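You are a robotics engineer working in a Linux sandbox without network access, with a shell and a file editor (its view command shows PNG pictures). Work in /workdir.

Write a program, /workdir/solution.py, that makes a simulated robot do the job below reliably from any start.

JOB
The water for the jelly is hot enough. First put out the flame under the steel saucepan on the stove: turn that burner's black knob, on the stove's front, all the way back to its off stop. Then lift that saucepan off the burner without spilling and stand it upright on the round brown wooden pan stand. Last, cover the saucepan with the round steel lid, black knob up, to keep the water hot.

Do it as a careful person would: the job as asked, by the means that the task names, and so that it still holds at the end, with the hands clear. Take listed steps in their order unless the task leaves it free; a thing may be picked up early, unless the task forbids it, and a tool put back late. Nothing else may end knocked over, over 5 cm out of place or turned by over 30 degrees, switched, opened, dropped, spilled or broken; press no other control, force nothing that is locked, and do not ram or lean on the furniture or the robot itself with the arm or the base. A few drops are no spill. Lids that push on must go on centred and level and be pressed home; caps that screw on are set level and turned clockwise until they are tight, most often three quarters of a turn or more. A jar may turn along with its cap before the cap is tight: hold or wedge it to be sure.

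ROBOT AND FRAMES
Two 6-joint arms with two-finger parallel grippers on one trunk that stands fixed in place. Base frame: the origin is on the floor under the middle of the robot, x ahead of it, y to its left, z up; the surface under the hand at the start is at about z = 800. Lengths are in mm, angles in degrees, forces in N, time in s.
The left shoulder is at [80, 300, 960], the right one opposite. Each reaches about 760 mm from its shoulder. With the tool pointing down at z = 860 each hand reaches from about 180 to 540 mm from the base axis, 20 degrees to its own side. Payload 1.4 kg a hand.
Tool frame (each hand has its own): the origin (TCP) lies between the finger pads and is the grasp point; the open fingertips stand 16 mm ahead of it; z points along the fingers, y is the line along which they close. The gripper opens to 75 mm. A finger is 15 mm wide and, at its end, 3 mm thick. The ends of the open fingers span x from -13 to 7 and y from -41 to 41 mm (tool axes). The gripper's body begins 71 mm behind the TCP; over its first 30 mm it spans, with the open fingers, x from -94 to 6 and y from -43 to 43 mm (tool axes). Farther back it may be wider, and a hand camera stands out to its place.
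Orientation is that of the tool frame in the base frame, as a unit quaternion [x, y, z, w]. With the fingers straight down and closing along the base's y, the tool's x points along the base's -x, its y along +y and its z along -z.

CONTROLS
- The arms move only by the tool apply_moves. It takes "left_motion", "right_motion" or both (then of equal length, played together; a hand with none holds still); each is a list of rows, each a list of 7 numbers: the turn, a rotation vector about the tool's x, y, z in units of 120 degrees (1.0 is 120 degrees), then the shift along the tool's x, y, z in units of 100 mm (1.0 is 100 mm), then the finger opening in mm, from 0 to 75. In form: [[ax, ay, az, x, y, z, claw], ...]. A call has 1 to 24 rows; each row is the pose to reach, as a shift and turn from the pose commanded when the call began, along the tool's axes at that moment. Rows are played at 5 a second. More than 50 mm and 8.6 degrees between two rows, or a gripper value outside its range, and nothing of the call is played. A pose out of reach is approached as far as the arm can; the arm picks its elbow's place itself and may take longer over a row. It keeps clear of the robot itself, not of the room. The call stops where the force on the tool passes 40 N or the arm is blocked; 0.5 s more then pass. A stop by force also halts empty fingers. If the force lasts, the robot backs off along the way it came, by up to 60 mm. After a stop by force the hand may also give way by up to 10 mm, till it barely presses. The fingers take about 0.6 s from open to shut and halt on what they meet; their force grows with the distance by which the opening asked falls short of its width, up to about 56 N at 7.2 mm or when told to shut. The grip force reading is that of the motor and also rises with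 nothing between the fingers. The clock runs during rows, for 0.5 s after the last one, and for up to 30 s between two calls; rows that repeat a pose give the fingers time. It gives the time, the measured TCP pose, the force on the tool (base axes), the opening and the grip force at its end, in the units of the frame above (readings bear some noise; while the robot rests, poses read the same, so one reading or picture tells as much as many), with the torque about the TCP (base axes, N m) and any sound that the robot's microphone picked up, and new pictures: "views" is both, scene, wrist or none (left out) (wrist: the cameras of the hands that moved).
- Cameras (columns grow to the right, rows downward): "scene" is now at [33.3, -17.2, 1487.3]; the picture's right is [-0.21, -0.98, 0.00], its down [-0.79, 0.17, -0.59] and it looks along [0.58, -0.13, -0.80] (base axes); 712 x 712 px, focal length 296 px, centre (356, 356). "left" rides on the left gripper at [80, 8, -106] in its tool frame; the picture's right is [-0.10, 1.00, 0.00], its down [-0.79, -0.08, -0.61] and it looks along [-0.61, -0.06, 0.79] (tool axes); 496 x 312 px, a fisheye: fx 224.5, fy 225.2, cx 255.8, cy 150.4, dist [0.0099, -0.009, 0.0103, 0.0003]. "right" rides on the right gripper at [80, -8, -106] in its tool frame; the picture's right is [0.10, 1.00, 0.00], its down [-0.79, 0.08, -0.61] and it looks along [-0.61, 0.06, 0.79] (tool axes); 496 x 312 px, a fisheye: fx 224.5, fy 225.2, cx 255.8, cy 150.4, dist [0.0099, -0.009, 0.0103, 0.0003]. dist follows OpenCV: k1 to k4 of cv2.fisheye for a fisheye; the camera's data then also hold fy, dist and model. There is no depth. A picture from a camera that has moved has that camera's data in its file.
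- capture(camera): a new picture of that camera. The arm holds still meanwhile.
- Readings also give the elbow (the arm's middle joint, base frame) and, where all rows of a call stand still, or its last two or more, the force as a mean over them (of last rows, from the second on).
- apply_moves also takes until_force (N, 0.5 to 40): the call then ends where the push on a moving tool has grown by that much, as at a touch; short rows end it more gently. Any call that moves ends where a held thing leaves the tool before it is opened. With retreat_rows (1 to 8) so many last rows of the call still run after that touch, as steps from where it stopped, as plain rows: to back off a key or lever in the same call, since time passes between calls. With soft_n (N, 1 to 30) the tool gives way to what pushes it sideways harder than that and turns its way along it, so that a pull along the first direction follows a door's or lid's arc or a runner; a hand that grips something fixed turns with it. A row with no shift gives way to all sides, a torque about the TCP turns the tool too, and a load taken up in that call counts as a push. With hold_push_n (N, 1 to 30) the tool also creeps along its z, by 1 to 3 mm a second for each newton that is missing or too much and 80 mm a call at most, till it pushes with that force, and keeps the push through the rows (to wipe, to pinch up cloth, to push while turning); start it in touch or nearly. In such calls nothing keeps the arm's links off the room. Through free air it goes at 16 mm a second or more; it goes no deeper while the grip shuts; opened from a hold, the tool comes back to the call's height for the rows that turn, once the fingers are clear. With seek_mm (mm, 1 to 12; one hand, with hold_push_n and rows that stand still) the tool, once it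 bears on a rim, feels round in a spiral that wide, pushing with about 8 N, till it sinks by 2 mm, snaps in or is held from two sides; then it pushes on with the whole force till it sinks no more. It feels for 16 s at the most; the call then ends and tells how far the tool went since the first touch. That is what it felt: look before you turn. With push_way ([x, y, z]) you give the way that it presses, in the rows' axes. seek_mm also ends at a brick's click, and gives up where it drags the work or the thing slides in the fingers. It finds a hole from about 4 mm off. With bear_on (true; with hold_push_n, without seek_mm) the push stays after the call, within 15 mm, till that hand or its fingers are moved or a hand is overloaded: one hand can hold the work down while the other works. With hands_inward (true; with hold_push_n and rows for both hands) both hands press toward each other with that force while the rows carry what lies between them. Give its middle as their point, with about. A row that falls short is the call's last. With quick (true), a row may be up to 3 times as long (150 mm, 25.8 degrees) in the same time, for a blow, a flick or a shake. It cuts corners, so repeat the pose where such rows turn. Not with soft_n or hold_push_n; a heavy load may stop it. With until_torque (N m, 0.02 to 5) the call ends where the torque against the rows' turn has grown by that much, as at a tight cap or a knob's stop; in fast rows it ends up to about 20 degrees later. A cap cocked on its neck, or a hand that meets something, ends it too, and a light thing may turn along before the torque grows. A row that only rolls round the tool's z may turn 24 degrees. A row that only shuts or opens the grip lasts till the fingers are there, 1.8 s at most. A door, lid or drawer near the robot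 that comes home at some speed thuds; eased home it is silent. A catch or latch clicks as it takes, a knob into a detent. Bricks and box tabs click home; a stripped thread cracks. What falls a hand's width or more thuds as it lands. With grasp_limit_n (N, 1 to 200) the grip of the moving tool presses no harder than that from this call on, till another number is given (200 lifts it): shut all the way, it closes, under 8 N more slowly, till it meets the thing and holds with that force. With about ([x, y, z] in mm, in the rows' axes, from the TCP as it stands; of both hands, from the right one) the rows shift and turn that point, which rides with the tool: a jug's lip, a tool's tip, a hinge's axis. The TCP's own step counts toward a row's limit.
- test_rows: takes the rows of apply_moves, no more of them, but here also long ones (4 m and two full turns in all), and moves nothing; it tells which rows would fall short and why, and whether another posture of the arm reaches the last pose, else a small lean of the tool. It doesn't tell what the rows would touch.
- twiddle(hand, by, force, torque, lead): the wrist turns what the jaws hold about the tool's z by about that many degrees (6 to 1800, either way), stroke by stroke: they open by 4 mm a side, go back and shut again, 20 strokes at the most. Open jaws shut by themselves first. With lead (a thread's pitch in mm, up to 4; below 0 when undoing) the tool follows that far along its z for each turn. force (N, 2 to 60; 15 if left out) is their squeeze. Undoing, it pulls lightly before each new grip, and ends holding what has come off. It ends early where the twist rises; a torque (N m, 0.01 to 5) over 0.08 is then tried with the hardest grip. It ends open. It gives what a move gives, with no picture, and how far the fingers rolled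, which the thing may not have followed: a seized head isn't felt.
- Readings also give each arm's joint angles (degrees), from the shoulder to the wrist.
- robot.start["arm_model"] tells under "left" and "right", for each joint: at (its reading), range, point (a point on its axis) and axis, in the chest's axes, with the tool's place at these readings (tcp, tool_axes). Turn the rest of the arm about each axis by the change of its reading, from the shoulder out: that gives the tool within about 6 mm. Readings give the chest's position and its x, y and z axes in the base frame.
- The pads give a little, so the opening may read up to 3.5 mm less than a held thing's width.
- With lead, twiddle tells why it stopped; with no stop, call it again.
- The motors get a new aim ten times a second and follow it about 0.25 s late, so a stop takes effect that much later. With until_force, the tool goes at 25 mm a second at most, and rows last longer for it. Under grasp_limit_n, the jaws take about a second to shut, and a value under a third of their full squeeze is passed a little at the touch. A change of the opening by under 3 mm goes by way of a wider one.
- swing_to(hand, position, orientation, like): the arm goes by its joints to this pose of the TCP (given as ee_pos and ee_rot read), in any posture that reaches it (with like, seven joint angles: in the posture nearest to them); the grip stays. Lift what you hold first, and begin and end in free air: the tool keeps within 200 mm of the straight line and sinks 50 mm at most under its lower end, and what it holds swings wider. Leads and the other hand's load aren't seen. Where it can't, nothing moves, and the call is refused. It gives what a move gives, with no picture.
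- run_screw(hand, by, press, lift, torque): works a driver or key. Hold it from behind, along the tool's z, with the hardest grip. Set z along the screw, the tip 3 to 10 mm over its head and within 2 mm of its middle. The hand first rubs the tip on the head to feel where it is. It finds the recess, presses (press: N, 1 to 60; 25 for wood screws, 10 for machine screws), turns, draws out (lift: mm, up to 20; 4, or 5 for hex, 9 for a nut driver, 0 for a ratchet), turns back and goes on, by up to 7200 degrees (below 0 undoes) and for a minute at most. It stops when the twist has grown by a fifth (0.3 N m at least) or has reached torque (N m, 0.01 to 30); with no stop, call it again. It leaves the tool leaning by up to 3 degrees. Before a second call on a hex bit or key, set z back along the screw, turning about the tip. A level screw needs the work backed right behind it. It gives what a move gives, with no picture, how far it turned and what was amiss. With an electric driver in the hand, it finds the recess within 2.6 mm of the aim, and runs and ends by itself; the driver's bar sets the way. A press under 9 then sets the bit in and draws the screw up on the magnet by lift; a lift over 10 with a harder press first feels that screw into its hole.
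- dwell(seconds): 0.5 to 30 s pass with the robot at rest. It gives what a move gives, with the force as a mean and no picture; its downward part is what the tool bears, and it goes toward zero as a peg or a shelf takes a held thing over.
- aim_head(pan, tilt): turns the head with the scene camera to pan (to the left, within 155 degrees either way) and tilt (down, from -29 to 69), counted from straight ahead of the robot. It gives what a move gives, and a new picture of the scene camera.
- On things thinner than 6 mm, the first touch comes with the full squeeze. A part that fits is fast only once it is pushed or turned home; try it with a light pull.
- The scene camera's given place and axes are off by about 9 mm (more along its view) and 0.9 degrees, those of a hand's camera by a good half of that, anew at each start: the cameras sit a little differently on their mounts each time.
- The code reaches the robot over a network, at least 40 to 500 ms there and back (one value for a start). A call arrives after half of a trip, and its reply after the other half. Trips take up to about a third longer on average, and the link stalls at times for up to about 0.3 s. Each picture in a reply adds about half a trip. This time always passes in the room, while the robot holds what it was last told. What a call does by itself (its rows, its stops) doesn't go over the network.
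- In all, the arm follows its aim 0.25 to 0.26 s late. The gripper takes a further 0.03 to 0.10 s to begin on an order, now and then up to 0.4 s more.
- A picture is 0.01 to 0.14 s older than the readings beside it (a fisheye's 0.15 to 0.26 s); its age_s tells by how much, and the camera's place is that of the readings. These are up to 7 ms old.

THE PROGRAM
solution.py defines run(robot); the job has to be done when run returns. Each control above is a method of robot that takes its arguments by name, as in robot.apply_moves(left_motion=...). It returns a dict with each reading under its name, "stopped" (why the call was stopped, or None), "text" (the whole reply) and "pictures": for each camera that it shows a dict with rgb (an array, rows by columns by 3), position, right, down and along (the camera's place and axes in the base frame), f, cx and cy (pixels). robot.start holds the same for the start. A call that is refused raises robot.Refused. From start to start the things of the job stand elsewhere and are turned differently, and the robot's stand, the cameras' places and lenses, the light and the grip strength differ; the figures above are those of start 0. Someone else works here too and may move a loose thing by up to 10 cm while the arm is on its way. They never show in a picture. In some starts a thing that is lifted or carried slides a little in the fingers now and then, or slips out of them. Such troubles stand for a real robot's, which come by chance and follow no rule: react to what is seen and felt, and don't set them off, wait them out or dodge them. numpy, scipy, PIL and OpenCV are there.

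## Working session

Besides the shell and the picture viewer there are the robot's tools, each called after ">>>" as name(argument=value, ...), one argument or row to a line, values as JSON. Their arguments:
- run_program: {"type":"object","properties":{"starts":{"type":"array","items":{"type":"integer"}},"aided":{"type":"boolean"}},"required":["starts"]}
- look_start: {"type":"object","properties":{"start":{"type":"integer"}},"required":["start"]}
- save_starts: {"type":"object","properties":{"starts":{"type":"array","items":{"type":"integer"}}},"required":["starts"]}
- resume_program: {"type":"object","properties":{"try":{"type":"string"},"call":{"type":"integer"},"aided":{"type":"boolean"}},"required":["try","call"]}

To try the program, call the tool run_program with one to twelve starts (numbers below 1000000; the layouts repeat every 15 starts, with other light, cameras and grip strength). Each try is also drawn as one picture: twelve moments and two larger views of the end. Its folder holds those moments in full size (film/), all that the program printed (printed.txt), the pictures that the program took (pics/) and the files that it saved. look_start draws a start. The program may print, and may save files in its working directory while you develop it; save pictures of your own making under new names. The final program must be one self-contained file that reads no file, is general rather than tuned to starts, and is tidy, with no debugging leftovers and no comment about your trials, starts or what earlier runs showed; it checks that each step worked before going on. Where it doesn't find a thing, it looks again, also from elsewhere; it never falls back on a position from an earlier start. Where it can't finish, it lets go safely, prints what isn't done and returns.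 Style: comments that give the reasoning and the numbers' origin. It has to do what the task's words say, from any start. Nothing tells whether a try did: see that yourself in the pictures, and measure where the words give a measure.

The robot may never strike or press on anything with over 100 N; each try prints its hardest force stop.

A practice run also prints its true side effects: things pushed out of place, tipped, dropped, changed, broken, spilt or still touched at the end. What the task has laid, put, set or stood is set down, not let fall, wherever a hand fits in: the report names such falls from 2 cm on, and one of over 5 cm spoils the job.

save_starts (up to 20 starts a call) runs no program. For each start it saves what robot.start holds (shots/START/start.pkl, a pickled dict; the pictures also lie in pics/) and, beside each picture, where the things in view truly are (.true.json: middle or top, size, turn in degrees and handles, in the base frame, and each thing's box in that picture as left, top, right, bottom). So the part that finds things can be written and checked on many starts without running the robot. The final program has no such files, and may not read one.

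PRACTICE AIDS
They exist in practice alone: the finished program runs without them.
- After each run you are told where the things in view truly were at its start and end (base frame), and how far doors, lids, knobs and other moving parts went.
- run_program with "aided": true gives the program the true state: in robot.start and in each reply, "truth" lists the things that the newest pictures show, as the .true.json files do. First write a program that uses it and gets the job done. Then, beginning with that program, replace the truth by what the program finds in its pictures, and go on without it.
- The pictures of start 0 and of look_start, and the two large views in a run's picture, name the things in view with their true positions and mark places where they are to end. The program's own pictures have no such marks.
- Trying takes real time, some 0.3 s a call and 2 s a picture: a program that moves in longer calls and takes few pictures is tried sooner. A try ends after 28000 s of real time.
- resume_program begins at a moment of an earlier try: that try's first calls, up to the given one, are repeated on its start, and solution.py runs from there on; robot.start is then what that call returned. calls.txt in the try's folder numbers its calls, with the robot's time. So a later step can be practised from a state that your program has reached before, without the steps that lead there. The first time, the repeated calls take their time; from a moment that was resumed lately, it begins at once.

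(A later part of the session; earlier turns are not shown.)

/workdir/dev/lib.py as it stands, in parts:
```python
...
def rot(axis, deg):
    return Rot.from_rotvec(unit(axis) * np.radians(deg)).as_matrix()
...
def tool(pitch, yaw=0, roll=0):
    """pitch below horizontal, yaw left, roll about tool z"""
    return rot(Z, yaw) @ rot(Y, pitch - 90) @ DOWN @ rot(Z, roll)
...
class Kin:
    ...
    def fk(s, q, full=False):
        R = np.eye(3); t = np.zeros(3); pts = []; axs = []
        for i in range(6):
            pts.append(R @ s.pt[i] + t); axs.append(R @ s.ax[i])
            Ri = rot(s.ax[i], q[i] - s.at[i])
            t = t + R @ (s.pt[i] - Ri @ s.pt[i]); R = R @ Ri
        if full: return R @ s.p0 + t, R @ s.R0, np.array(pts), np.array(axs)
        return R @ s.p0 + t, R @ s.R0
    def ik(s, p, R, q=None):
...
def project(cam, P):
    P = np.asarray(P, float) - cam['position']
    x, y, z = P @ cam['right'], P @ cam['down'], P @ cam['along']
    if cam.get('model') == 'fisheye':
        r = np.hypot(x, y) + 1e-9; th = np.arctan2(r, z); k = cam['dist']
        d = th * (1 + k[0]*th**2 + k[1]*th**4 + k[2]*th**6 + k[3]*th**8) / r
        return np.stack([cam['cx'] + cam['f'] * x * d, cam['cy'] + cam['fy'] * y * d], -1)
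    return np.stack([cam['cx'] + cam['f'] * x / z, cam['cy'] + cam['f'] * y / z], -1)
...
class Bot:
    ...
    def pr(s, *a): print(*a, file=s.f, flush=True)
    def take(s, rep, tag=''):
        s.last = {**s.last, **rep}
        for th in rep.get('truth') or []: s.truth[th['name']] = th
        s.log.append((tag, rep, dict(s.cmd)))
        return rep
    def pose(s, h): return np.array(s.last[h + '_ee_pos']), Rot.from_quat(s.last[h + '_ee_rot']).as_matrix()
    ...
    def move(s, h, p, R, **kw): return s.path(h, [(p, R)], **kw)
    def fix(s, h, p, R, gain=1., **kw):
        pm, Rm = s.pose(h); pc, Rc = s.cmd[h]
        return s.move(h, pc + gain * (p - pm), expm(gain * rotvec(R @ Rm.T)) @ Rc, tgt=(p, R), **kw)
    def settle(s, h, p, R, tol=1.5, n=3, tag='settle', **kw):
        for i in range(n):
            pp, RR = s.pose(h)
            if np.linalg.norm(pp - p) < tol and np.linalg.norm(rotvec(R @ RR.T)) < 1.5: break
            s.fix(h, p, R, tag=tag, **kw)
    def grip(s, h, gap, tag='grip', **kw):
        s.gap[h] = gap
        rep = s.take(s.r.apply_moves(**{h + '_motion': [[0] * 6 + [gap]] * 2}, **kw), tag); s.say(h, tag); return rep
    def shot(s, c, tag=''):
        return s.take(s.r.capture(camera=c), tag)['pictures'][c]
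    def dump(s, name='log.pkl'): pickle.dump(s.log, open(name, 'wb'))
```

```bash
cd /workdir/dev; cat > t3.py <<'EOF'
from lib import *
import sys
L=pickle.load(open(f'../runs/{sys.argv[1]}/log.pkl','rb'))
h=sys.argv[2]
K=Kin(L[0][1],h)
np.set_printoptions(precision=2)
for tag,rep,cmd in L[1:]:
    if h+'_wrist_force' not in rep or tag=='': continue
    q=np.array(rep[h+'_joint angles'])[[0,1,3,4,5,6]]
    p,R,pts,axs=K.fk(q,True)
    J=np.r_[np.cross(axs,(p-pts)/1000).T,axs.T]
    tau=J.T@np.r_[rep[h+'_wrist_force'],rep[h+'_moment']]
    qm,_=K.ik(np.array(rep[h+'_ee_pos']),Rot.from_quat(rep[h+'_ee_rot']).as_matrix(),q)
    qc,e=K.ik(*cmd[h],q)
    print(tag,'q',q.round(),'tau',tau,'dq',(qm-qc).round(1),'fkerr',(p-rep[h+'_ee_pos']).round(1))
print([r[1]['stopped'] for r in L if r[1].get('stopped')])
EOF
python3 t3.py 005_start6 right | sed 's/  */ /g'; sed -n 15,22p ../runs/005_start6/calls.txt | cut -c1-300
```

```text
up q [ 0. -3. 100. 52. 90. -0.] tau [ 0.02 -0.84 -2.17 -1.35 -0.03 0.08] dq [ 0.2 0.3 -0.2 0.4 -0.2 -0.2] fkerr [-0.4 -0.2 -0.3]
swing q [ 0. -7. 108. 39. 90. -0.] tau [ 0.46 -0.81 -2.02 -1.2 -0.2 0.04] dq [ 0.1 0.4 -0.2 0.1 -0.2 0.1] fkerr [-0.1 0. 0.7]
pre q [ 17. -5. 137. -26. 110. 95.] tau [-0.4 -1.45 -1.6 -0.73 0.14 0.06] dq [-0.2 -0.3 -0.4 0.2 -0.4 -0.6] fkerr [-0.1 -0.1 0.3]
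pre q [ 16. 4. 131. -29. 108. 95.] tau [ 0.8 -0.69 0.4 0.12 -0.21 -0.03] dq [ 0.4 -0.5 0.4 0.6 0.5 0.1] fkerr [0.3 0.1 0.9]
settle q [ 15. 4. 131. -29. 108. 95.] tau [ 0.2 -0.58 0.51 0.12 -0. -0.02] dq [ 0.5 -0.5 0.1 1.1 0.8 -0. ] fkerr [-0.1 -0.4 0.3]
in q [ 12. 19. 118. -32. 104. 94.] tau [ 0.21 -0.66 0.82 0.22 -0.05 0.02] dq [ 0.1 -0.8 1.2 -0.2 0.2 0.1] fkerr [-0. -0.2 -0.3]
settle q [ 12. 20. 117. -32. 104. 94.] tau [ 0.07 -0.84 0.49 0.02 -0.02 0.03] dq [-0. -0.6 0.8 -0.6 -0. 0.3] fkerr [ 0.1 0.5 -0.3]
settle q [ 12. 20. 117. -31. 104. 94.] tau [-0.22 -0.53 -0.3 -0.19 0.07 0.06] dq [-0.1 -0.6 0.3 -0.5 -0.4 0.4] fkerr [ 0.4 -0.4 -0.3]
settle q [ 12. 20. 117. -31. 105. 94.] tau [-0.23 -0.91 -0.66 -0.36 0.06 0.08] dq [-0.1 -0.4 -0.2 -0.5 0. 0.3] fkerr [-0.3 -0.2 -0.8]
grip q [ 12. 20. 117. -31. 105. 95.] tau [-0.38 -0.73 -0.53 -0.45 0.04 0.35] dq [-0.1 -0.5 -0.1 -0.6 -0.2 1.1] fkerr [-0.2 0.3 -0.2]
up10 q [ 12. 20. 118. -34. 105. 94.] tau [-0.07 -0.89 -1.34 -0.51 0. 0.43] dq [-0.2 -0.2 -0.1 0.6 -0.4 2.1] fkerr [-0.1 -0.2 0.2]
up15 q [ 12. 20. 118. -34. 105. 93.] tau [-0.13 -0.09 -0.92 -0.21 -0.04 0.41] dq [-0.2 0.4 -0.1 1.5 -0.6 2. ] fkerr [-0.3 0.3 -0.3]
up20 q [ 12. 20. 118. -34. 105. 93.] tau [-0.01 2.6 1.34 0.92 -0.1 0.22] dq [-0.2 1.3 0.4 1.5 -0.6 2.3] fkerr [-0.1 0.1 0.5]
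up30 q [ 12. 18. 118. -32. 104. 93.] tau [-0.65 3.54 2.68 1.42 0.11 0.1 ] dq [-0.3 1.8 1.5 2.3 -1. 1.7] fkerr [0.2 0.1 0.3]
up40 q [ 12. 18. 117. -29. 105. 92.] tau [-0.28 4.17 3.37 1.77 -0.02 0.01] dq [-0.2 2.2 2.3 4. -1.1 1.1] fkerr [ 0.2 -0.1 -0. ]
up50 q [ 12. 17. 114. -25. 105. 92.] tau [ 0.37 4.23 3.14 1.76 -0.27 0.03] dq [ 0.1 3. 2.1 7.4 -0.6 0.3] fkerr [-0.3 -0.2 -0.3]
up60 q [ 12. 17. 113. -22. 105. 92.] tau [ 0.33 1.14 1.19 0.5 -0.14 0.07] dq [ 0.1 3.8 3.1 11. -0.6 -0.2] fkerr [ 0.3 -0.3 -0.2]
up60 q [ 12. 17. 114. -22. 105. 93.] tau [-0.05 1.72 0.62 0.36 -0.05 0.18] dq [ 0. 2. 0.3 2.4 0.1 -0. ] fkerr [-0.1 0.5 0.2]
up60 q [ 12. 16. 114. -22. 105. 93.] tau [ 0.07 4.19 2.45 1.43 -0.09 -0.02] dq [ 0.1 2.8 1. 5.4 0.2 -0.2] fkerr [ 0. -0.2 -0.4]
['stopped in row 4 (right hand): the arm was blocked; the commanded pose is now the measured one']
15 18.6 s apply_moves
16 19.9 s apply_moves
17 21.3 s apply_moves
18 22.9 s apply_moves
19 25.2 s apply_moves
20 26.9 s apply_moves
21 28.6 s apply_moves
22 32.5 s dwell
```

```bash
cd /workdir/dev; cat > t4.py <<'EOF'
from lib import *
np.set_printoptions(precision=2)
for run in ('004_start0','004_start6','003_start0'):
  L=pickle.load(open(f'../runs/{run}/log.pkl','rb'))
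  h='right'; K=Kin(L[0][1],h)
  for tag,rep in L[1:]:
    if h+'_wrist_force' not in rep or tag[:2] not in ('up','mv','dn','dw','in'): continue
    q=np.array(rep[h+'_joint angles'])[[0,1,3,4,5,6]]
    p,R,pts,axs=K.fk(q,True)
    J=np.r_[np.cross(axs,(p-pts)/1000).T,axs.T]
    tau=J.T@np.r_[rep[h+'_wrist_force'],rep[h+'_moment']]
    print(run,tag,'q',q.round(),'tau',tau)
EOF
python3 t4.py | sed 's/  */ /g'
```

```text
004_start0 up q [ 0. -2. 100. 52. 90. -0.] tau [-0.04 0.57 1.02 0.51 0.09 -0.05]
004_start0 in q [ 29. 26. 97. -15. 121. 10.] tau [-0.21 -0.04 0.93 0.49 0.33 -0.06]
004_start0 up10 q [ 29. 26. 96. -15. 121. 9.] tau [ 0.02 1.17 0.97 0.28 -0.01 0.13]
004_start0 up20 q [ 29. 26. 94. -11. 120. 10.] tau [-0.36 2.18 2.26 0.9 0.02 0.07]
004_start0 up35 q [ 29. 25. 92. -5. 120. 10.] tau [-0.51 4.35 3.3 1.32 -0.22 0.24]
004_start0 up60 q [ 29. 24. 88. 0. 120. 8.] tau [-0.19 3.96 3.29 1.5 -0.26 0.08]
004_start0 mv q [ 31. 5. 111. -8. 124. 9.] tau [ 0.63 2.64 -0.1 -0.19 -0.88 0.09]
004_start0 mv q [ 29. 20. 86. -3. 122. 8.] tau [-0.35 1.72 4.11 2.5 0.73 -0.36]
004_start0 dn30 q [ 29. 23. 89. -12. 122. 9.] tau [-0.15 -2.68 -1.99 -0.79 0.31 -0.34]
004_start0 dn20 q [ 29. 24. 93. -16. 121. 8.] tau [ 0.11 -4.18 -2.68 -1.27 0.55 -0.3 ]
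004_start0 dn10 q [ 30. 25. 95. -15. 121. 8.] tau [ 0.37 -4.99 -3.45 -1.51 0.48 -0.57]
004_start0 dn5 q [ 30. 26. 97. -13. 120. 10.] tau [ 0.97 -2.69 -0.15 0.12 0.65 -0.63]
004_start0 dn0 q [ 29. 27. 97. -11. 120. 10.] tau [ 2.07 -1.44 -0.92 -0.25 -0.22 -0.38]
004_start0 dn-5 q [ 29. 27. 99. -14. 120. 10.] tau [ 1.43 -1.31 -0.67 -0.05 -0.22 -0.36]
004_start6 up q [ 0. -3. 100. 52. 90. -0.] tau [ 0.02 -0.84 -2.17 -1.35 -0.03 0.08]
004_start6 in q [ 12. 18. 119. -31. 104. 94.] tau [ 0.17 -0.74 0.61 0.13 -0.05 0.04]
004_start6 up10 q [ 12. 18. 118. -30. 104. 95.] tau [ 0.04 2.01 0.67 0.25 -0.05 0.28]
004_start6 up20 q [ 12. 16. 117. -26. 104. 94.] tau [ 0.24 1.98 1.53 0.62 -0.13 0.2 ]
004_start6 up35 q [ 12. 15. 115. -21. 104. 93.] tau [-0.13 3.93 2.82 1.33 -0.05 0.01]
004_start6 up60 q [ 12. 13. 112. -14. 104. 93.] tau [-0.95 5.58 4.79 2.39 0.12 -0.08]
004_start6 mv q [ 10. -4. 131. -17. 102. 92.] tau [ 0.7 3.37 1.34 0.97 -0.3 -0.05]
004_start6 mv q [ 11. 10. 112. -6. 106. 92.] tau [-0.46 0.34 0.38 0.25 0.21 0. ]
004_start6 dn30 q [ 12. 15. 115. -22. 106. 94.] tau [-0.91 -0.15 0.03 0.16 0.34 0.06]
004_start6 dn20 q [ 12. 16. 116. -25. 106. 94.] tau [-1.49 -0.59 1.22 0.7 0.66 0.01]
004_start6 dn10 q [ 12. 17. 117. -29. 105. 95.] tau [-0.91 -1.08 -0.76 -0.18 0.56 0.28]
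004_start6 dn5 q [ 12. 18. 118. -30. 105. 94.] tau [-1.27 0.11 0.21 0.26 0.58 0.15]
004_start6 dn0 q [ 12. 18. 118. -32. 105. 94.] tau [-0.93 -0.6 0.1 0.14 0.49 0.29]
004_start6 dn-5 q [ 12. 19. 119. -34. 104. 94.] tau [-0.61 -0.77 -0.11 0.01 0.41 0.25]
003_start0 up q [ 0. 6. 94. 60. 90. -0.] tau [-0.11 1.09 1.3 0.38 0.11 -0.02]
003_start0 in q [ 39. 48. 83. 12. 153. -15.] tau [ 0.93 -3.44 3.27 2.89 2.57 -0.59]
```

```bash
cd /workdir/dev && cat >> lib.py <<'EOF'
def torques(b, h):
    q = b.q(h); p, R, pts, axs = b.kin[h].fk(q, True)
    J = np.r_[np.cross(axs, (p - pts) / 1000).T, axs.T]
    F = b.last[h + '_wrist_force']
    return np.round(J.T @ np.r_[F, b.last[h + '_moment']], 2).tolist()
EOF
cat > e5.py <<'EOF'

def run(robot):
    b = Bot(robot)
    T = b.truth
    hd = np.array(T['steel saucepan']['handles'][0])
    h = 'right'
    def now(): t = b.truth['steel saucepan']; b.pr('   pan', t['centre'], t['tilt'], t['yaw'], t['foot_top_z'], t['handles'])
    b.move(h, [400, -300, 1020], tool(60), tag='up')
    R = tool(15, -3, 90)
    p = hd - 12 * R[:, 2] + 10 * R[:, 0]
    b.move(h, p - 110 * R[:, 2], R, tag='pre', gap=60)
    b.move(h, p - 70 * R[:, 2], R, tag='pre'); b.settle(h, p - 70 * R[:, 2], R)
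    b.fix(h, p, R, tag='in')
    b.grip(h, 0, views='both'); now()
    q0 = b.q(h)
    for k in (.3, .6, .8, 1, 1.2, 1.5, 1.8):
        q = q0 - k * np.array([0, 3.5, 3.5, 5.5, 0, 0])
        b.move(h, *b.kin[h].fk(q), tag=f'k{k}', step=10); b.pr('  tau', torques(b, h), b.q(h))
        for i in range(2):
            b.take(robot.dwell(seconds=1.0)); b.pr('  tau', torques(b, h), b.q(h), b.last[h + '_mean force'])
        b.shot('scene'); now()
    b.dump()
EOF
cat lib.py e5.py > ../solution.py
```

```text
(no output)
```

>>> run_program(
  starts=[6],
  aided=true,
)

```text
start 6: the program ran to its end; ended at 50 s after 34 calls; force stops 0; side effects: saucepan is still touched; picture: runs/006_start6/film.png
truly, at the start (base frame, mm): left burner knob middle [579.0, -197.0, 856.0], turned to 90.0 degrees (shut 0.0, open 140.0); steel saucepan middle [697.0, -194.0, 970.0], turned 175.0 degrees; wooden pan stand middle [368.0, 200.0, 807.0], turned -138.0 degrees; saucepan lid middle [427.0, -129.0, 816.0], turned 63.0 degrees; blue measuring spoon middle [444.0, -291.0, 808.0], turned 7.0 degrees; banana slice middle [596.0, 318.0, 818.0], turned -41.0 degrees; banana slice middle [596.0, 319.0, 809.0], turned -35.0 degrees; banana slice middle [592.0, 363.0, 818.0], turned -84.0 degrees; banana slice middle [593.0, 361.0, 809.0], turned -76.0 degrees; banana slice middle [602.0, 397.0, 818.0], turned 30.0 degrees; banana slice middle [627.0, 343.0, 816.0], turned -34.0 degrees; banana slice middle [623.0, 345.0, 808.0], turned -27.0 degrees; spoilt banana slice middle [634.0, 290.0, 809.0], turned 96.0 degrees; mango cube middle [654.0, 313.0, 825.0], turned -153.0 degrees; mango cube middle [654.0, 311.0, 812.0], turned -151.0 degrees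; mango cube middle [658.0, 340.0, 826.0], turned 87.0 degrees
truly, at the end (base frame, mm): left burner knob middle [579.0, -197.0, 856.0], turned to 90.0 degrees (shut 0.0, open 140.0); steel saucepan middle [694.0, -192.0, 973.0], turned 179.0 degrees; wooden pan stand middle [368.0, 200.0, 807.0], turned -138.0 degrees; saucepan lid middle [427.0, -129.0, 816.0], turned 63.0 degrees; pan support middle [758.0, -196.0, 901.0], turned -90.0 degrees; burner head middle [758.0, -196.0, 884.0], turned -90.0 degrees; drip tray middle [758.0, -196.0, 884.0], turned -90.0 degrees; banana slice middle [596.0, 318.0, 818.0], turned -41.0 degrees; banana slice middle [596.0, 319.0, 809.0], turned -35.0 degrees; banana slice middle [592.0, 363.0, 818.0], turned -84.0 degrees; banana slice middle [593.0, 361.0, 809.0], turned -76.0 degrees; banana slice middle [627.0, 343.0, 816.0], turned -34.0 degrees; banana slice middle [623.0, 345.0, 808.0], turned -27.0 degrees; spoilt banana slice middle [634.0, 290.0, 809.0], turned 96.0 degrees; mango cube middle [654.0, 313.0, 825.0], turned -153.0 degrees; mango cube middle [654.0, 311.0, 812.0], turned -151.0 degrees
truly, parts that move: left burner knob turns from 0 (shut) to 140 (open) degrees: 90 at the start, 90 to 90 on the way, 90 at the end
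```

```bash
cd /workdir/runs/006_start6; tail -n +6 dev.txt | sed 's/  */ /g' | cut -c1-210
```

```text
grip t=10.4 p=[ 604.6 -183.7 1011.8] F=[-4.4, 0.0, -0.1] M=[0.22, -0.18, -0.06] gap=14.1 g=51.0 dq=[-0.2 0.6 -0.9 0.2 -0.3 -0.9] 
 pan [697.0, -194.0, 970.0] 0 175.0 [912.0, 1027.0] [[616.0, -193.0, 1006.0]]
k0.3 t=12.0 p=[ 604.4 -182.3 1013.1] err [ -3.7 0.6 -23.6] [-0.2 3.5 0.2] F=[0.2, 0.0, -2.3] M=[0.21, -0.04, 0.01] gap=14.1 g=51.2 dq=[-0.1 -1. -1. -1.7 0.1 -0.5] 
 tau [-0.01, 1.16, 0.91, 0.46, -0.05, 0.11] [ 12.1 19.2 117.8 -32.4 104.5 95.3]
 tau [0.49, 0.53, 0.67, 0.26, -0.18, 0.14] [ 12.1 19.3 117.7 -32.5 104.5 95.3] [-1.0, -0.4, -2.8]
 tau [0.32, 1.35, 1.25, 0.58, -0.13, 0.11] [ 12.1 19.3 117.7 -32.4 104.5 95.3] [-1.36, -0.38, -2.99]
 pan [697.0, -194.0, 970.0] 0 175.0 [912.0, 1028.0] [[616.0, -194.0, 1006.0]]
k0.6 t=17.4 p=[ 604.9 -183.1 1014.5] err [ -5.5 -0.7 -47.6] [-0.9 7. 0. ] F=[-0.2, -0.3, -6.0] M=[0.26, 0.02, -0.02] gap=14.1 g=51.3 dq=[ 0. -2. -1.9 -3.4 0.1 -0.6] 
 tau [-0.16, 3.18, 2.72, 1.42, -0.0, -0.0] [ 12. 19.2 117.6 -32.3 104.5 95.4]
 tau [-0.23, 3.19, 2.74, 1.43, 0.03, 0.03] [ 12. 19.2 117.6 -32.2 104.5 95.4] [0.03, -0.01, -6.05]
 tau [-0.59, 3.07, 2.76, 1.43, 0.1, 0.03] [ 12. 19.1 117.6 -32.2 104.5 95.4] [-0.35, 0.06, -5.76]
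 pan [697.0, -194.0, 970.0] 0 175.0 [912.0, 1028.0] [[617.0, -194.0, 1007.0]]
k0.8 t=22.4 p=[ 605.7 -183.3 1016.1] err [ -5.5 -1.1 -63.1] [-1.5 9.7 0.1] F=[-1.4, 0.3, -7.4] M=[0.3, 0.18, -0.04] gap=14.1 g=50.9 dq=[-0. -2.5 -2.2 -5.2 0.2 -0.6] 
 tau [0.29, 4.02, 3.71, 1.96, -0.14, -0.04] [ 12. 19. 117.2 -31.6 104.4 95.4]
 tau [0.23, 3.58, 3.1, 1.67, -0.13, -0.01] [ 12. 19. 117.2 -31.6 104.5 95.4] [-0.3, 0.12, -6.99]
 tau [-0.59, 3.83, 3.23, 1.74, 0.16, -0.0] [ 12. 19. 117.1 -31.5 104.5 95.4] [-0.07, -0.1, -7.42]
 pan [698.0, -194.0, 971.0] 1 175.0 [912.0, 1030.0] [[617.0, -194.0, 1008.0]]
k1 t=27.4 p=[ 606.1 -182.4 1018.1] err [ -5.3 -0.2 -78.2] [-2.2 12.2 0.1] F=[0.5, 0.2, -8.4] M=[0.33, 0.24, -0.03] gap=14.1 g=51.0 dq=[-0.1 -3.1 -2.5 -6.9 0.1 -0.5] 
 tau [0.02, 4.72, 3.87, 2.14, -0.08, -0.04] [ 12.1 18.9 116.8 -31. 104.5 95.3]
 tau [0.45, 4.58, 3.49, 1.99, -0.24, -0.02] [ 12.1 18.9 116.8 -30.9 104.5 95.3] [1.06, -0.16, -8.44]
 tau [-0.39, 4.8, 3.86, 2.15, 0.04, -0.08] [ 12.1 18.9 116.7 -30.9 104.5 95.3] [1.15, 0.11, -8.43]
 pan [698.0, -194.0, 971.0] 1 175.0 [911.0, 1032.0] [[618.0, -194.0, 1009.0]]
k1.2 t=32.5 p=[ 605.7 -182.1 1020.6] err [ -5.3 0.2 -92.9] [-3.1 14.7 0.2] F=[-1.3, 0.4, -10.7] M=[0.29, 0.35, -0.04] gap=14.1 g=51.4 dq=[-0.1 -3.4 -2.9 -8.9 0.1 -0.1] 
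 tau [0.33, 5.97, 5.37, 2.91, -0.17, -0.2] [ 12.1 18.5 116.5 -30.1 104.5 94.9]
 tau [0.04, 5.15, 4.17, 2.37, -0.1, -0.06] [ 12. 18.5 116.5 -30.1 104.5 94.9] [0.33, -0.1, -9.09]
 tau [0.01, 5.15, 4.03, 2.33, -0.08, -0.08] [ 12. 18.5 116.4 -30. 104.5 94.9] [0.61, 0.14, -8.83]
 pan [697.0, -194.0, 973.0] 2 176.0 [911.0, 1035.0] [[617.0, -194.0, 1011.0]]
k1.5 t=38.2 p=[ 605.8 -183.1 1016.7] err [ -3.4 -0.5 -122.5] [-4.5 19.9 0.2] F=[-0.8, -0.1, -0.5] M=[0.25, -0.07, -0.01] gap=13.7 g=51.5 dq=[-0.1 0.1 -0.1 -0. -0.1 -0.1] stopped in row 3 (right hand): the arm w
 tau [0.03, 0.1, 0.26, 0.05, -0.07, 0.22] [ 12. 18.4 115.8 -27.9 104.4 94.6]
 tau [-0.21, 0.18, 0.27, 0.04, 0.01, 0.2] [ 12. 18.5 115.8 -27.9 104.4 94.9] [-0.41, -0.22, -0.43]
 tau [0.07, -0.05, -0.16, -0.16, -0.04, 0.26] [ 12. 18.5 115.8 -27.9 104.4 95. ] [-0.47, -0.2, -0.44]
 pan [698.0, -194.0, 973.0] 2 176.0 [911.0, 1034.0] [[618.0, -194.0, 1010.0]]
k1.8 t=46.3 p=[ 601.2 -183.4 1017.5] err [ -4.9 -0.1 -147.4] [-6.4 24.4 0.4] F=[-2.2, 0.0, -1.2] M=[0.19, -0.02, 0.03] gap=13.7 g=51.1 dq=[-0. 0. -0.1 0.2 -0.1 -0. ] stopped in row 15 (right hand): the arm was 
 tau [0.29, 0.46, 0.91, 0.37, -0.16, 0.1] [ 12. 17.3 116.2 -26.5 104.3 93.6]
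 tau [0.1, 0.29, 0.37, 0.18, -0.08, 0.14] [ 12. 17.3 116.2 -26.5 104.3 93.8] [-0.27, -0.13, -0.26]
 tau [0.24, 0.05, -0.04, -0.02, -0.12, 0.16] [ 12. 17.3 116.2 -26.5 104.3 93.9] [-0.56, -0.17, -0.41]
 pan [694.0, -192.0, 973.0] 4 179.0 [910.0, 1037.0] [[614.0, -194.0, 1011.0]]
```

```bash
cd /workdir/dev; cat > t5.py <<'EOF'
from lib import *
from PIL import Image, ImageDraw
def ortho(cam, O, U, V, nu, nv, s):
    u,v=np.meshgrid(np.arange(nu)*s,np.arange(nv)*s)
    P=np.array(O,float)+u[...,None]*U+v[...,None]*V
    uv=project(cam,P).astype(np.float32)
    return cv2.remap(cam['rgb'],uv[...,0],uv[...,1],cv2.INTER_CUBIC)
def grid(im,u0,v0,su,sv,s):
    im=Image.fromarray((255*(im/255)**.6).astype(np.uint8)); d=ImageDraw.Draw(im)
    for k in range(0,im.width,int(50/s)): d.line([k,0,k,im.height],fill=(255,255,0)); d.text((k+2,2),str(int(u0+su*k*s)),fill=(255,0,0))
    for k in range(0,im.height,int(50/s)): d.line([0,k,im.width,k],fill=(255,255,0)); d.text((2,k+2),str(int(v0+sv*k*s)),fill=(255,0,0))
    return im
if __name__=='__main__':
    L=pickle.load(open('../runs/004_start6/log.pkl','rb'))
    cams=[r['pictures']['left'] for t,r in L if 'left' in r.get('pictures',{})]
    L2=pickle.load(open('../runs/002_start0/log.pkl','rb'))
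    cams2=[r['pictures']['left'] for t,r in L2 if 'left' in r.get('pictures',{})]
    s=1/3
    a=grid(ortho(cams[1],[350,-195,1100],X,-Z,1500,900,s),350,1100,1,-1,s)
    b=grid(ortho(cams2[2],[350,-98,1100],X,-Z,1500,900,s),350,1100,1,-1,s)
    M=Image.new('RGB',(1500,1800)); M.paste(a,(0,0)); M.paste(b,(0,900)); M.save('img/a.png')
EOF
python3 t5.py
```

```text
(no output)
```

View /workdir/dev/img/a.png

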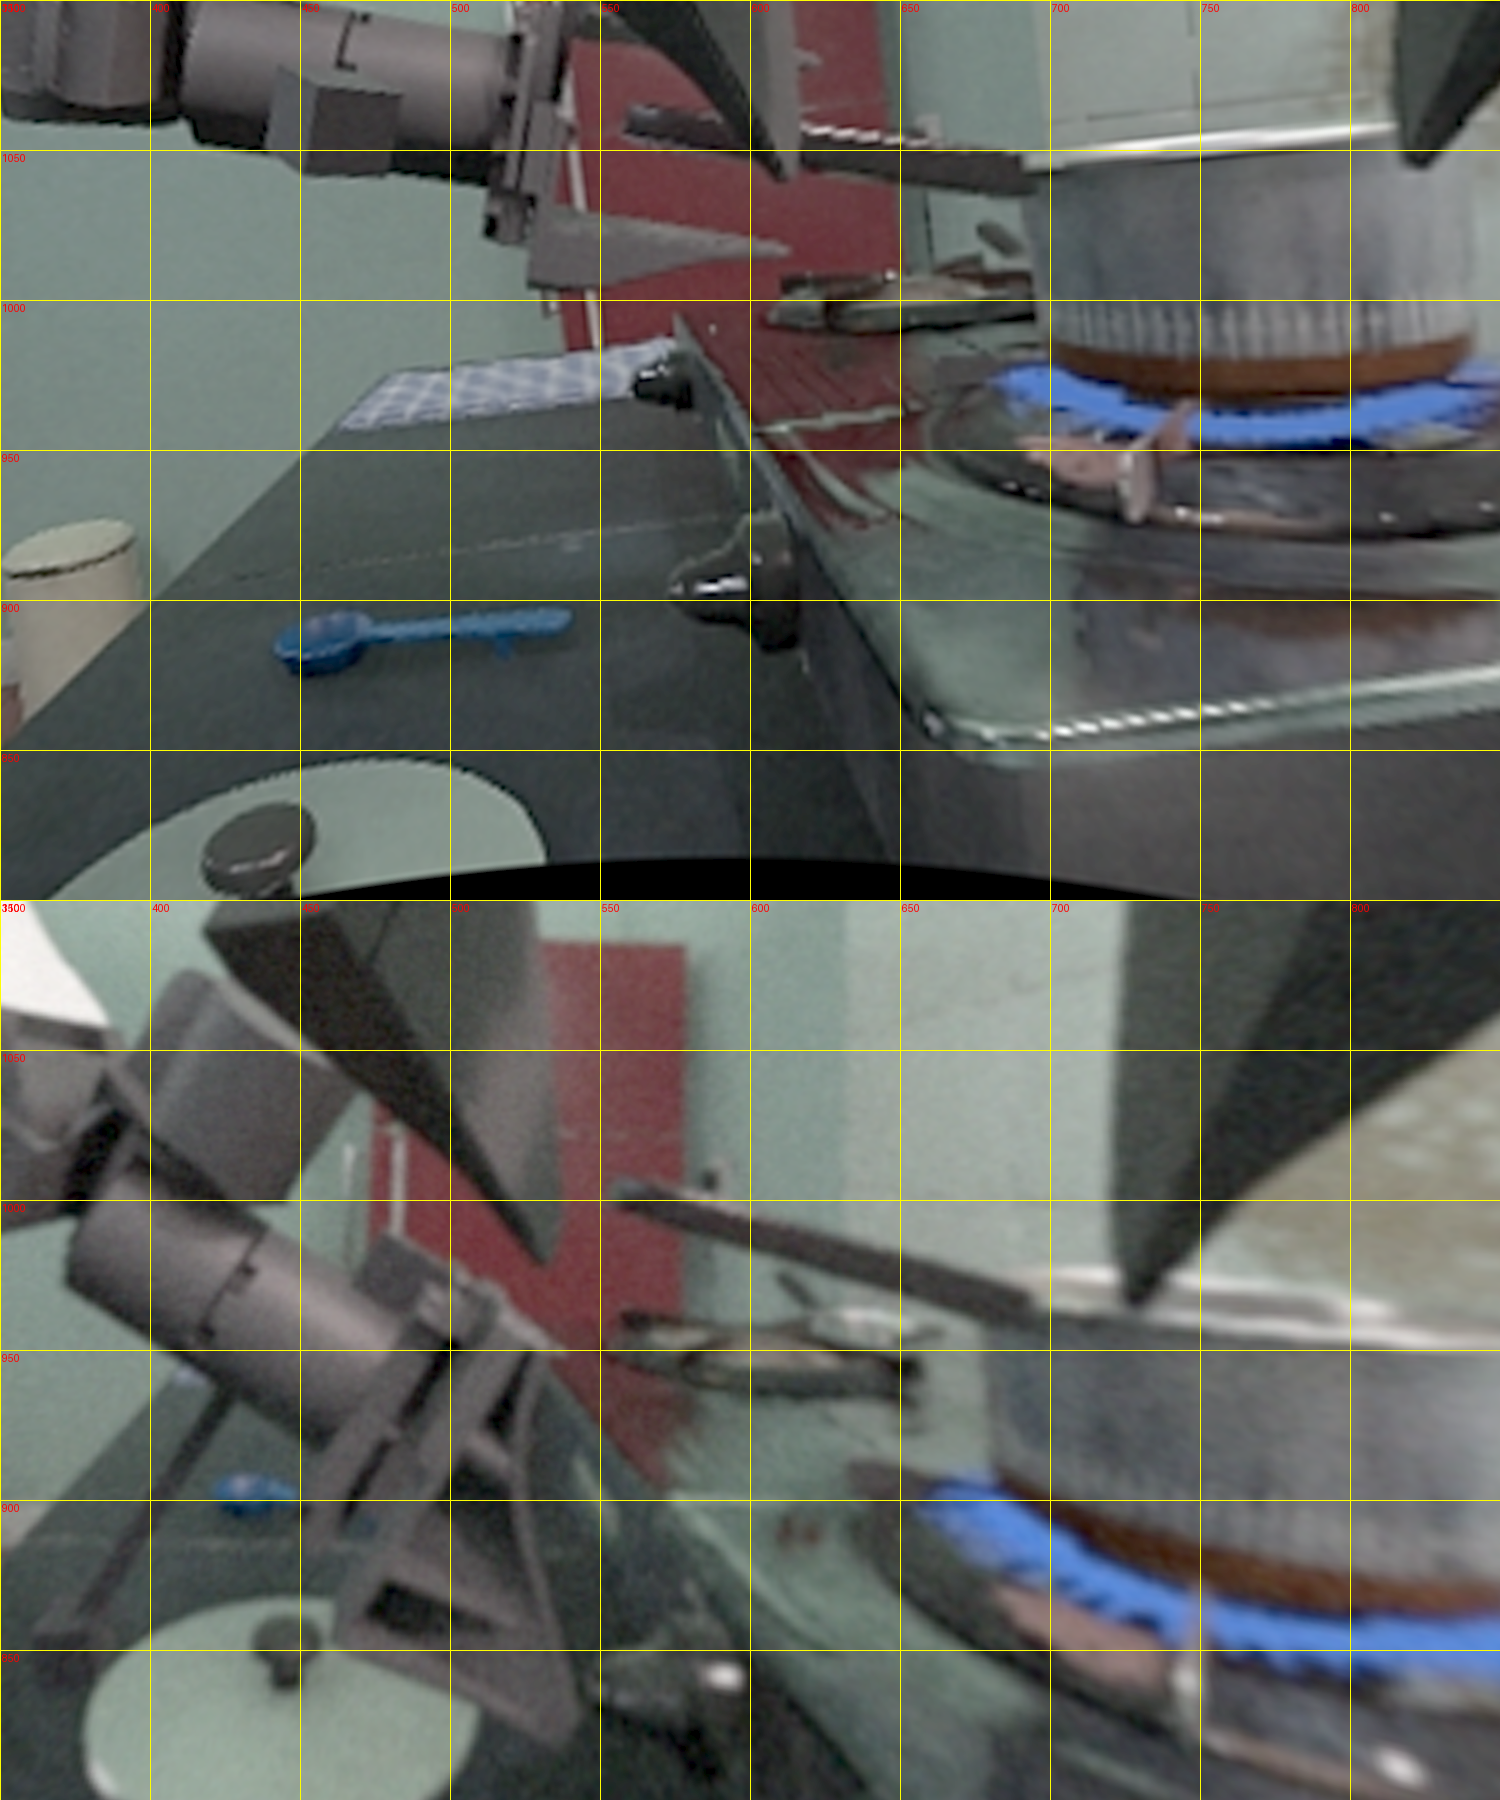

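```bash
cd /workdir/dev; cat >> lib.py <<'EOF'
def handle_grip(c, psi, phi, s, r, cross):
    """c pan centre at handle-point height frame; returns TCP pose. phi: yaw of tool z from inward handle (left +); s=+1: camera on the left"""
    out = rot(Z, psi) @ rot(Y, -13) @ X
    n = rot(Z, psi) @ rot(Y, -13) @ Z
    z = rot(n, phi) @ -out
    y = -s * n * -1
    x = np.cross(y, z)
    if np.cross(z, x) @ Z * s < 0: x, y = -x, -y
    R = np.c_[x, y, z]
    P = np.array([c[0], c[1], 1006.]) + rot(Z, psi) @ X * 150 + out * (r - 150)
    return P - R @ [cross[0], 0, cross[1]], R
def levers(K, q, com):
    p, R, pts, axs = K.fk(q, True)
    return np.einsum('ij,ij->i', np.cross(com - pts, -Z), axs)
EOF
cat > t6.py <<'EOF'
from lib import *
st=pickle.load(open('../shots/0/start.pkl','rb'))
K={h:Kin(st,h) for h in ('left','right')}
for c in [(766,-100),(766,0),(816,-150),(766,50),(716,50),(766,-200),(816,-250)]:
  com=np.array([c[0]-8,c[1],950])
  for h in K:
    out=[]
    for phi in (-75,-60,-45,-30,-15,0,15,30,45,60,75):
      for s in (1,-1):
        # pan on -x side when s*phi>0
        if abs(phi)<=15: r,cr=152,(-12,0)
        elif s*phi>0: r,cr=135,(-15,-15)
        else: r,cr=135,(-15,-15)
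        p,R=handle_grip(c,177.3,phi,s,r,cr)
        q,e=K[h].ik(p,R,[20,30,90,-20,90,90*s if h=='right' else -90*s])
        if e>1: continue
        l=levers(K[h],q,com)
        out.append((abs(l[3]),phi,s,q.round().astype(int).tolist(),l[3:].round().astype(int).tolist()))
    out.sort()
    print(c,h)
    for o in out[:4]+[o for o in out if o[1]==0][:1]: print('    ',*o[1:])
EOF
python3 t6.py
```

```text
(766, -100) left
     0 1 [47, 61, 48, -1, 133, -78] [268, -72, 31]
     15 -1 [46, 56, 56, 1, 146, 106] [286, -85, -69]
     -60 -1 [25, 66, 48, -15, 52, 96] [292, 10, 82]
     -75 1 [26, 62, 56, -22, 38, -82] [306, 5, 151]
     0 1 [47, 61, 48, -1, 133, -78] [268, -72, 31]
(766, -100) right
     -30 -1 [34, 58, 55, 5, 155, -72] [198, -103, -35]
     75 1 [6, 58, 65, -25, 23, 95] [232, 20, 95]
     -15 -1 [35, 42, 83, -14, 141, -77] [255, -83, -6]
     -30 1 [31, 43, 80, -9, 153, 106] [261, -82, -92]
     0 -1 [32, 34, 96, -25, 124, -81] [304, -54, 32]
(766, 0) left
     -75 -1 [14, 67, 48, -17, 26, 96] [239, 17, 95]
     15 1 [42, 51, 66, -6, 143, -77] [250, -86, -6]
     30 -1 [38, 53, 63, 1, 154, 107] [256, -87, -92]
     -60 -1 [15, 55, 68, -24, 43, 94] [277, 17, 82]
     0 1 [39, 42, 83, -19, 125, -81] [299, -57, 31]
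(766, 0) right
     -15 -1 [43, 59, 51, 6, 149, -72] [216, -111, -6]
     -30 1 [40, 61, 45, 19, 160, 117] [224, -126, -92]
     75 1 [16, 63, 55, -23, 33, 97] [253, 11, 95]
     0 -1 [41, 47, 74, -13, 133, -78] [268, -72, 32]
     0 -1 [41, 47, 74, -13, 133, -78] [268, -72, 32]
(816, -150) left
     -15 -1 [38, 66, 40, -3, 110, 98] [353, -25, 6]
(816, -150) right
     75 1 [0, 77, 26, -3, 18, 92] [219, 27, 95]
     -30 -1 [27, 63, 46, 3, 149, -78] [227, -78, -35]
     -45 1 [26, 59, 51, 12, 162, 111] [241, -104, -118]
     60 1 [1, 60, 59, -17, 34, 92] [259, 27, 82]
     0 -1 [24, 38, 90, -24, 116, -84] [331, -41, 32]
(766, 50) left
     30 1 [37, 60, 51, 4, 153, -74] [210, -92, -36]
     -75 -1 [9, 64, 54, -18, 21, 94] [227, 22, 95]
     -60 -1 [10, 53, 73, -25, 37, 93] [267, 22, 82]
     15 1 [38, 43, 81, -15, 139, -79] [268, -75, -6]
     0 1 [34, 36, 94, -25, 121, -82] [315, -49, 31]
(766, 50) right
     0 -1 [45, 56, 56, -4, 136, -76] [251, -81, 32]
     75 1 [20, 69, 44, -18, 38, 98] [261, 8, 95]
     -15 1 [44, 52, 62, 1, 150, 109] [269, -100, -68]
     60 1 [23, 58, 64, -24, 55, 97] [295, 8, 82]
     0 -1 [45, 56, 56, -4, 136, -76] [251, -81, 32]
(716, 50) left
     45 1 [40, 76, 14, 54, 169, -46] [134, -186, -62]
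     30 1 [40, 49, 71, -2, 155, -71] [196, -106, -36]
     -75 -1 [10, 51, 79, -31, 22, 94] [229, 21, 95]
     15 1 [41, 35, 94, -19, 142, -77] [252, -85, -6]
     0 1 [38, 28, 106, -29, 124, -81] [302, -55, 31]
(716, 50) right
     -15 -1 [51, 61, 44, 16, 155, -64] [178, -146, -6]
     0 -1 [49, 47, 73, -9, 140, -74] [233, -91, 32]
     -15 1 [48, 43, 77, -2, 153, 113] [251, -118, -68]
     75 1 [22, 55, 72, -32, 39, 99] [263, 7, 95]
     0 -1 [49, 47, 73, -9, 140, -74] [233, -91, 32]
(766, -200) left
     -45 1 [42, 81, 14, 5, 83, -82] [324, -14, 118]
     -30 -1 [40, 81, 14, 7, 97, 98] [326, -13, 35]
     -15 -1 [45, 64, 44, -4, 116, 100] [338, -35, 6]
(766, -200) right
     -45 -1 [26, 55, 61, 5, 162, -70] [189, -109, -62]
     75 1 [-5, 58, 64, -17, 13, 88] [204, 41, 95]
     -30 -1 [25, 44, 81, -15, 146, -79] [237, -70, -35]
     60 1 [-4, 48, 81, -25, 29, 89] [245, 35, 82]
     0 -1 [20, 26, 110, -32, 113, -85] [340, -37, 32]
(816, -250) left
(816, -250) right
     -45 -1 [19, 63, 47, 2, 156, -78] [217, -77, -62]
     -60 1 [19, 60, 49, 20, 170, 117] [226, -119, -138]
     60 1 [-9, 62, 53, -9, 24, 87] [232, 45, 82]
     75 -1 [-8, 57, 61, -8, 10, -97] [248, 54, 151]
     0 -1 [12, 32, 100, -29, 105, -87] [359, -26, 32]
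```

```bash
cd /workdir/dev && cat > e6.py <<'EOF'

def run(robot):
    b = Bot(robot)
    T = b.truth
    hd = np.array(T['steel saucepan']['handles'][0]); c = hd[:2] + [150, -7]
    h = 'right'; K = b.kin[h]
    def now(): t = b.truth['steel saucepan']; b.pr('   pan', t['centre'], t['tilt'], t['yaw'], t['foot_top_z'], t['handles'])
    b.move(h, [400, -300, 1020], tool(60), tag='up')
    p, R = handle_grip(c, 177.3, 0, -1, 156, (-12, 0))
    b.move(h, p - 110 * R[:, 2], R, tag='pre', gap=60)
    b.move(h, p - 70 * R[:, 2], R, tag='pre'); b.settle(h, p - 70 * R[:, 2], R, n=1)
    b.fix(h, p, R, tag='in')
    b.grip(h, 0, views='both'); now()
    p, R = b.pose(h)
    com = R.T @ (np.array([c[0] - 8, c[1], 950]) - p)
    kp = np.radians([80, 80, 80, 10, 10, 10])
    def cmd(p, R, W):
        q, e = K.ik(p, R, b.q(h)); l = levers(K, q, p + R @ com)
        return q - W * l / 1000 / kp * [1, 1, 1, .7, .7, .7], q, l
    for W, dz in ((3, 0), (5, 0), (6, 5), (7, 10), (8, 20), (8, 40), (8, 60)):
        qc, q, l = cmd(p + [0, 0, dz], R, W)
        b.move(h, *K.fk(qc), tag=f'W{W}', step=10, tgt=(p + [0, 0, dz], R), views='scene'); b.pr('  tau', torques(b, h), b.q(h) - q, l); now()
    for i in range(3):
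        b.take(robot.dwell(seconds=1.0)); b.pr('  tau', torques(b, h), b.q(h), b.last[h + '_mean force'])
    if b.truth['steel saucepan']['foot_top_z'][0] > 925:
      for P, yaw in (([520, 30, 1070], 0), ([440, 0, 1070], 0), ([400, -20, 1070], 10), ([380, -30, 1070], 20), ([360, -30, 1070], 30), ([340, -30, 1070], 40), ([340, -30, 1050], 40)):
        R1 = rot(Z, yaw) @ R
        qc, q, l = cmd(np.array(P, float), R1, 8)
        b.move(h, *K.fk(qc), tag=f'mv', step=10, turn=2, tgt=(P, R1), views='scene')
        b.take(robot.dwell(seconds=1.0)); b.pr('  tau', torques(b, h), b.q(h) - q, l); now()
    b.dump()
EOF
cat lib.py e6.py > ../solution.py
```

```text
(no output)
```

>>> run_program(
  starts=[5],
  aided=true,
)

```text
start 5: the program ran to its end; ended at 23 s after 16 calls; force stops 0; side effects: saucepan is still touched; picture: runs/007_start5/film.png
truly, at the start (base frame, mm): left burner knob middle [529.0, 53.0, 856.0], turned to 90.0 degrees (shut 0.0, open 140.0); steel saucepan middle [647.0, 56.0, 970.0], turned 175.0 degrees; wooden pan stand middle [424.0, 79.0, 807.0], turned -102.0 degrees; saucepan lid middle [346.0, -119.0, 816.0], turned 100.0 degrees; blue measuring spoon middle [394.0, -315.0, 808.0], turned 7.0 degrees; right burner knob middle [529.0, -302.0, 856.0], turned to 0.0 degrees (shut 0.0, open 140.0); round cake mould middle [595.0, 365.0, 829.0], turned -90.0 degrees; drip tray middle [707.0, -301.0, 884.0], turned -90.0 degrees; burner head middle [707.0, -301.0, 884.0], turned -90.0 degrees; pan support middle [707.0, -301.0, 901.0], turned -90.0 degrees; banana slice middle [546.0, 568.0, 818.0], turned -41.0 degrees; spoilt banana slice middle [584.0, 540.0, 809.0], turned 96.0 degrees; banana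 slice middle [546.0, 569.0, 809.0], turned -35.0 degrees; mango cube middle [604.0, 563.0, 825.0], turned -153.0 degrees; mango cube middle [604.0, 561.0, 812.0], turned -151.0 degrees; mango cube middle [632.0, 541.0, 827.0], turned -113.0 degrees
truly, at the end (base frame, mm): left burner knob middle [529.0, 53.0, 856.0], turned to 90.0 degrees (shut 0.0, open 140.0); steel saucepan middle [645.0, 63.0, 988.0], turned -179.0 degrees; wooden pan stand middle [424.0, 79.0, 807.0], turned -102.0 degrees; saucepan lid middle [346.0, -119.0, 816.0], turned 100.0 degrees; pan support middle [708.0, 54.0, 901.0], turned -90.0 degrees; burner head middle [708.0, 54.0, 884.0], turned -90.0 degrees; drip tray middle [708.0, 54.0, 884.0], turned -90.0 degrees; round cake mould middle [595.0, 365.0, 829.0], turned -90.0 degrees; gas stove middle [705.0, -138.0, 845.0], turned -90.0 degrees; banana slice middle [546.0, 568.0, 818.0], turned -41.0 degrees; spoilt banana slice middle [584.0, 540.0, 809.0], turned 96.0 degrees; banana slice middle [546.0, 569.0, 809.0], turned -35.0 degrees; mango cube middle [604.0, 563.0, 825.0], turned -153.0 degrees; mango cube middle [604.0, 561.0, 812.0], turned -151.0 degrees; mango cube middle [632.0, 541.0, 827.0], turned -113.0 degrees; mango cube middle [631.0, 541.0, 813.0], turned -120.0 degrees
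truly, parts that move: left burner knob turns from 0 (shut) to 140 (open) degrees: 90 at the start, 90 to 90 on the way, 90 at the end; right burner knob turns from 0 (shut) to 140 (open) degrees: 0 at the start, 0 to 0 on the way, 0 at the end
```

```bash
cd /workdir/runs/007_start5; tail -n +5 dev.txt | sed 's/  */ /g; s/F=.*gap/gap/' | cut -c1-190
```

```text
in t=8.0 p=[ 559.6 45.3 1009.2] err [-0.2 -0.1 1.9] [ 0.7 -0.2 0. ] gap=60.0 g=0.2 dq=[-0.1 0.8 -0.3 -0.7 -0.4 -0.7] 
grip t=9.5 p=[ 560.3 47.1 1008.6] gap=13.9 g=58.0 dq=[-0.1 0.7 -0.3 -0.1 0.1 -1.1] 
 pan [648.0, 60.0, 971.0] 4 179.0 [904.0, 1037.0] [[567.0, 58.0, 1005.0]]
W3 t=11.0 p=[ 559.8 46.8 1009.6] err [-0.5 -0.3 1. ] [ 0.5 -0.1 -0.3] gap=13.9 g=58.4 dq=[-0. -1.4 -1. -2.8 0.9 -0.9] 
 tau [-0.95, 2.15, 2.01, 0.86, 0.17, 0.36] [ 0. -0.1 -0.1 -0. 0.2 0.4] [ 0. 667.5 476.7 234.6 -90.5 35.1]
 pan [648.0, 60.0, 971.0] 4 179.0 [905.0, 1037.0] [[566.0, 57.0, 1005.0]]
W5 t=12.1 p=[ 559.7 46.8 1010.6] err [-0.6 -0.3 2. ] [ 0.7 -0.2 -0.3] gap=13.9 g=58.1 dq=[-0. -2.2 -1.6 -4.7 1.5 -1.2] 
 tau [-0.13, 3.24, 2.51, 1.15, -0.23, 0.32] [ 0. -0.2 -0. -0. 0.3 0.5] [ 0. 667.5 476.7 234.6 -90.5 35.1]
 pan [648.0, 60.0, 971.0] 4 179.0 [905.0, 1037.0] [[567.0, 57.0, 1005.0]]
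W6 t=13.2 p=[ 560.6 46.5 1011.9] err [ 0.3 -0.6 -1.7] [ 0.5 -0.1 -0.3] gap=13.9 g=58.1 dq=[-0. -2.9 -2.2 -5.3 2. -1.4] 
 tau [0.44, 5.02, 3.49, 1.43, -0.57, 0.57] [ 0. 0.1 0.1 -0.3 0.2 0.5] [ 0. 667.5 477.9 234.6 -90.4 35.1]
 pan [648.0, 60.0, 971.0] 4 179.0 [905.0, 1036.0] [[567.0, 58.0, 1005.0]]
W7 t=14.2 p=[ 560.7 46.8 1013.4] err [ 0.4 -0.3 -5.2] [ 0.2 0.2 -0.2] gap=13.9 g=57.7 dq=[ 0.1 -3.7 -2.5 -6.5 2.4 -1.5] 
 tau [-1.2, 5.27, 4.35, 1.88, 0.09, 0.53] [-0.1 0.4 0.1 -0.1 0.1 0.5] [ 0. 667.5 478.9 234.6 -90.5 35.1]
 pan [648.0, 61.0, 971.0] 4 179.0 [906.0, 1036.0] [[567.0, 58.0, 1007.0]]
W8 t=15.3 p=[ 561. 46.8 1016.5] err [ 0.7 -0.3 -12.1] [-0.4 0.8 -0.1] gap=13.9 g=58.1 dq=[ 0.1 -4.7 -3.4 -7.1 2.9 -1.5] 
 tau [0.05, 6.17, 3.88, 1.6, -1.0, 0.55] [-0.1 0.9 0.6 -0.4 0. 0.3] [ 0. 667.5 480.8 234.6 -90.5 35.1]
 pan [648.0, 61.0, 972.0] 5 179.0 [908.0, 1037.0] [[567.0, 58.0, 1009.0]]
W8 t=16.7 p=[ 560.3 47.9 1025.6] err [ 0. 0.8 -23. ] [-2.1 2.4 0.6] gap=13.9 g=57.9 dq=[ 0.1 -5.2 -3.5 -8.9 3.7 -1.5] 
 tau [1.07, 6.78, 3.26, 1.29, -2.1, 0.37] [-0.1 1.4 0.7 1.4 -0.8 0.3] [ 0. 667.5 484. 234.6 -90.4 35.1]
 pan [646.0, 62.0, 977.0] 7 -180.0 [908.0, 1047.0] [[567.0, 60.0, 1016.0]]
W8 t=18.0 p=[ 559.8 48.4 1036.7] err [ -0.5 1.3 -31.9] [-3.3 3.7 1.1] gap=13.9 g=58.2 dq=[ 0.1 -5.5 -4. -9.8 4.2 -1.5] 
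 tau [-2.07, 7.31, 6.38, 2.95, 0.07, 0.6] [-0.1 1.7 1.2 2.3 -1.3 0.3] [ 0. 667.5 486.1 234.7 -90.4 35.1]
 pan [645.0, 63.0, 986.0] 8 -179.0 [912.0, 1061.0] [[566.0, 60.0, 1027.0]]
 tau [0.32, 7.32, 5.15, 2.22, -1.06, 0.52] [ 49.3 45. 66. 4.1 138.3 -72.7] [0.38, 0.15, -11.29]
 tau [-0.1, 7.33, 5.05, 2.2, -1.01, 0.47] [ 49.3 45. 66. 4.1 138.3 -72.7] [0.15, 0.22, -11.38]
 tau [-0.16, 7.31, 5.16, 2.28, -0.99, 0.43] [ 49.3 45. 65.9 4.1 138.3 -72.7] [0.33, 0.17, -11.31]
```

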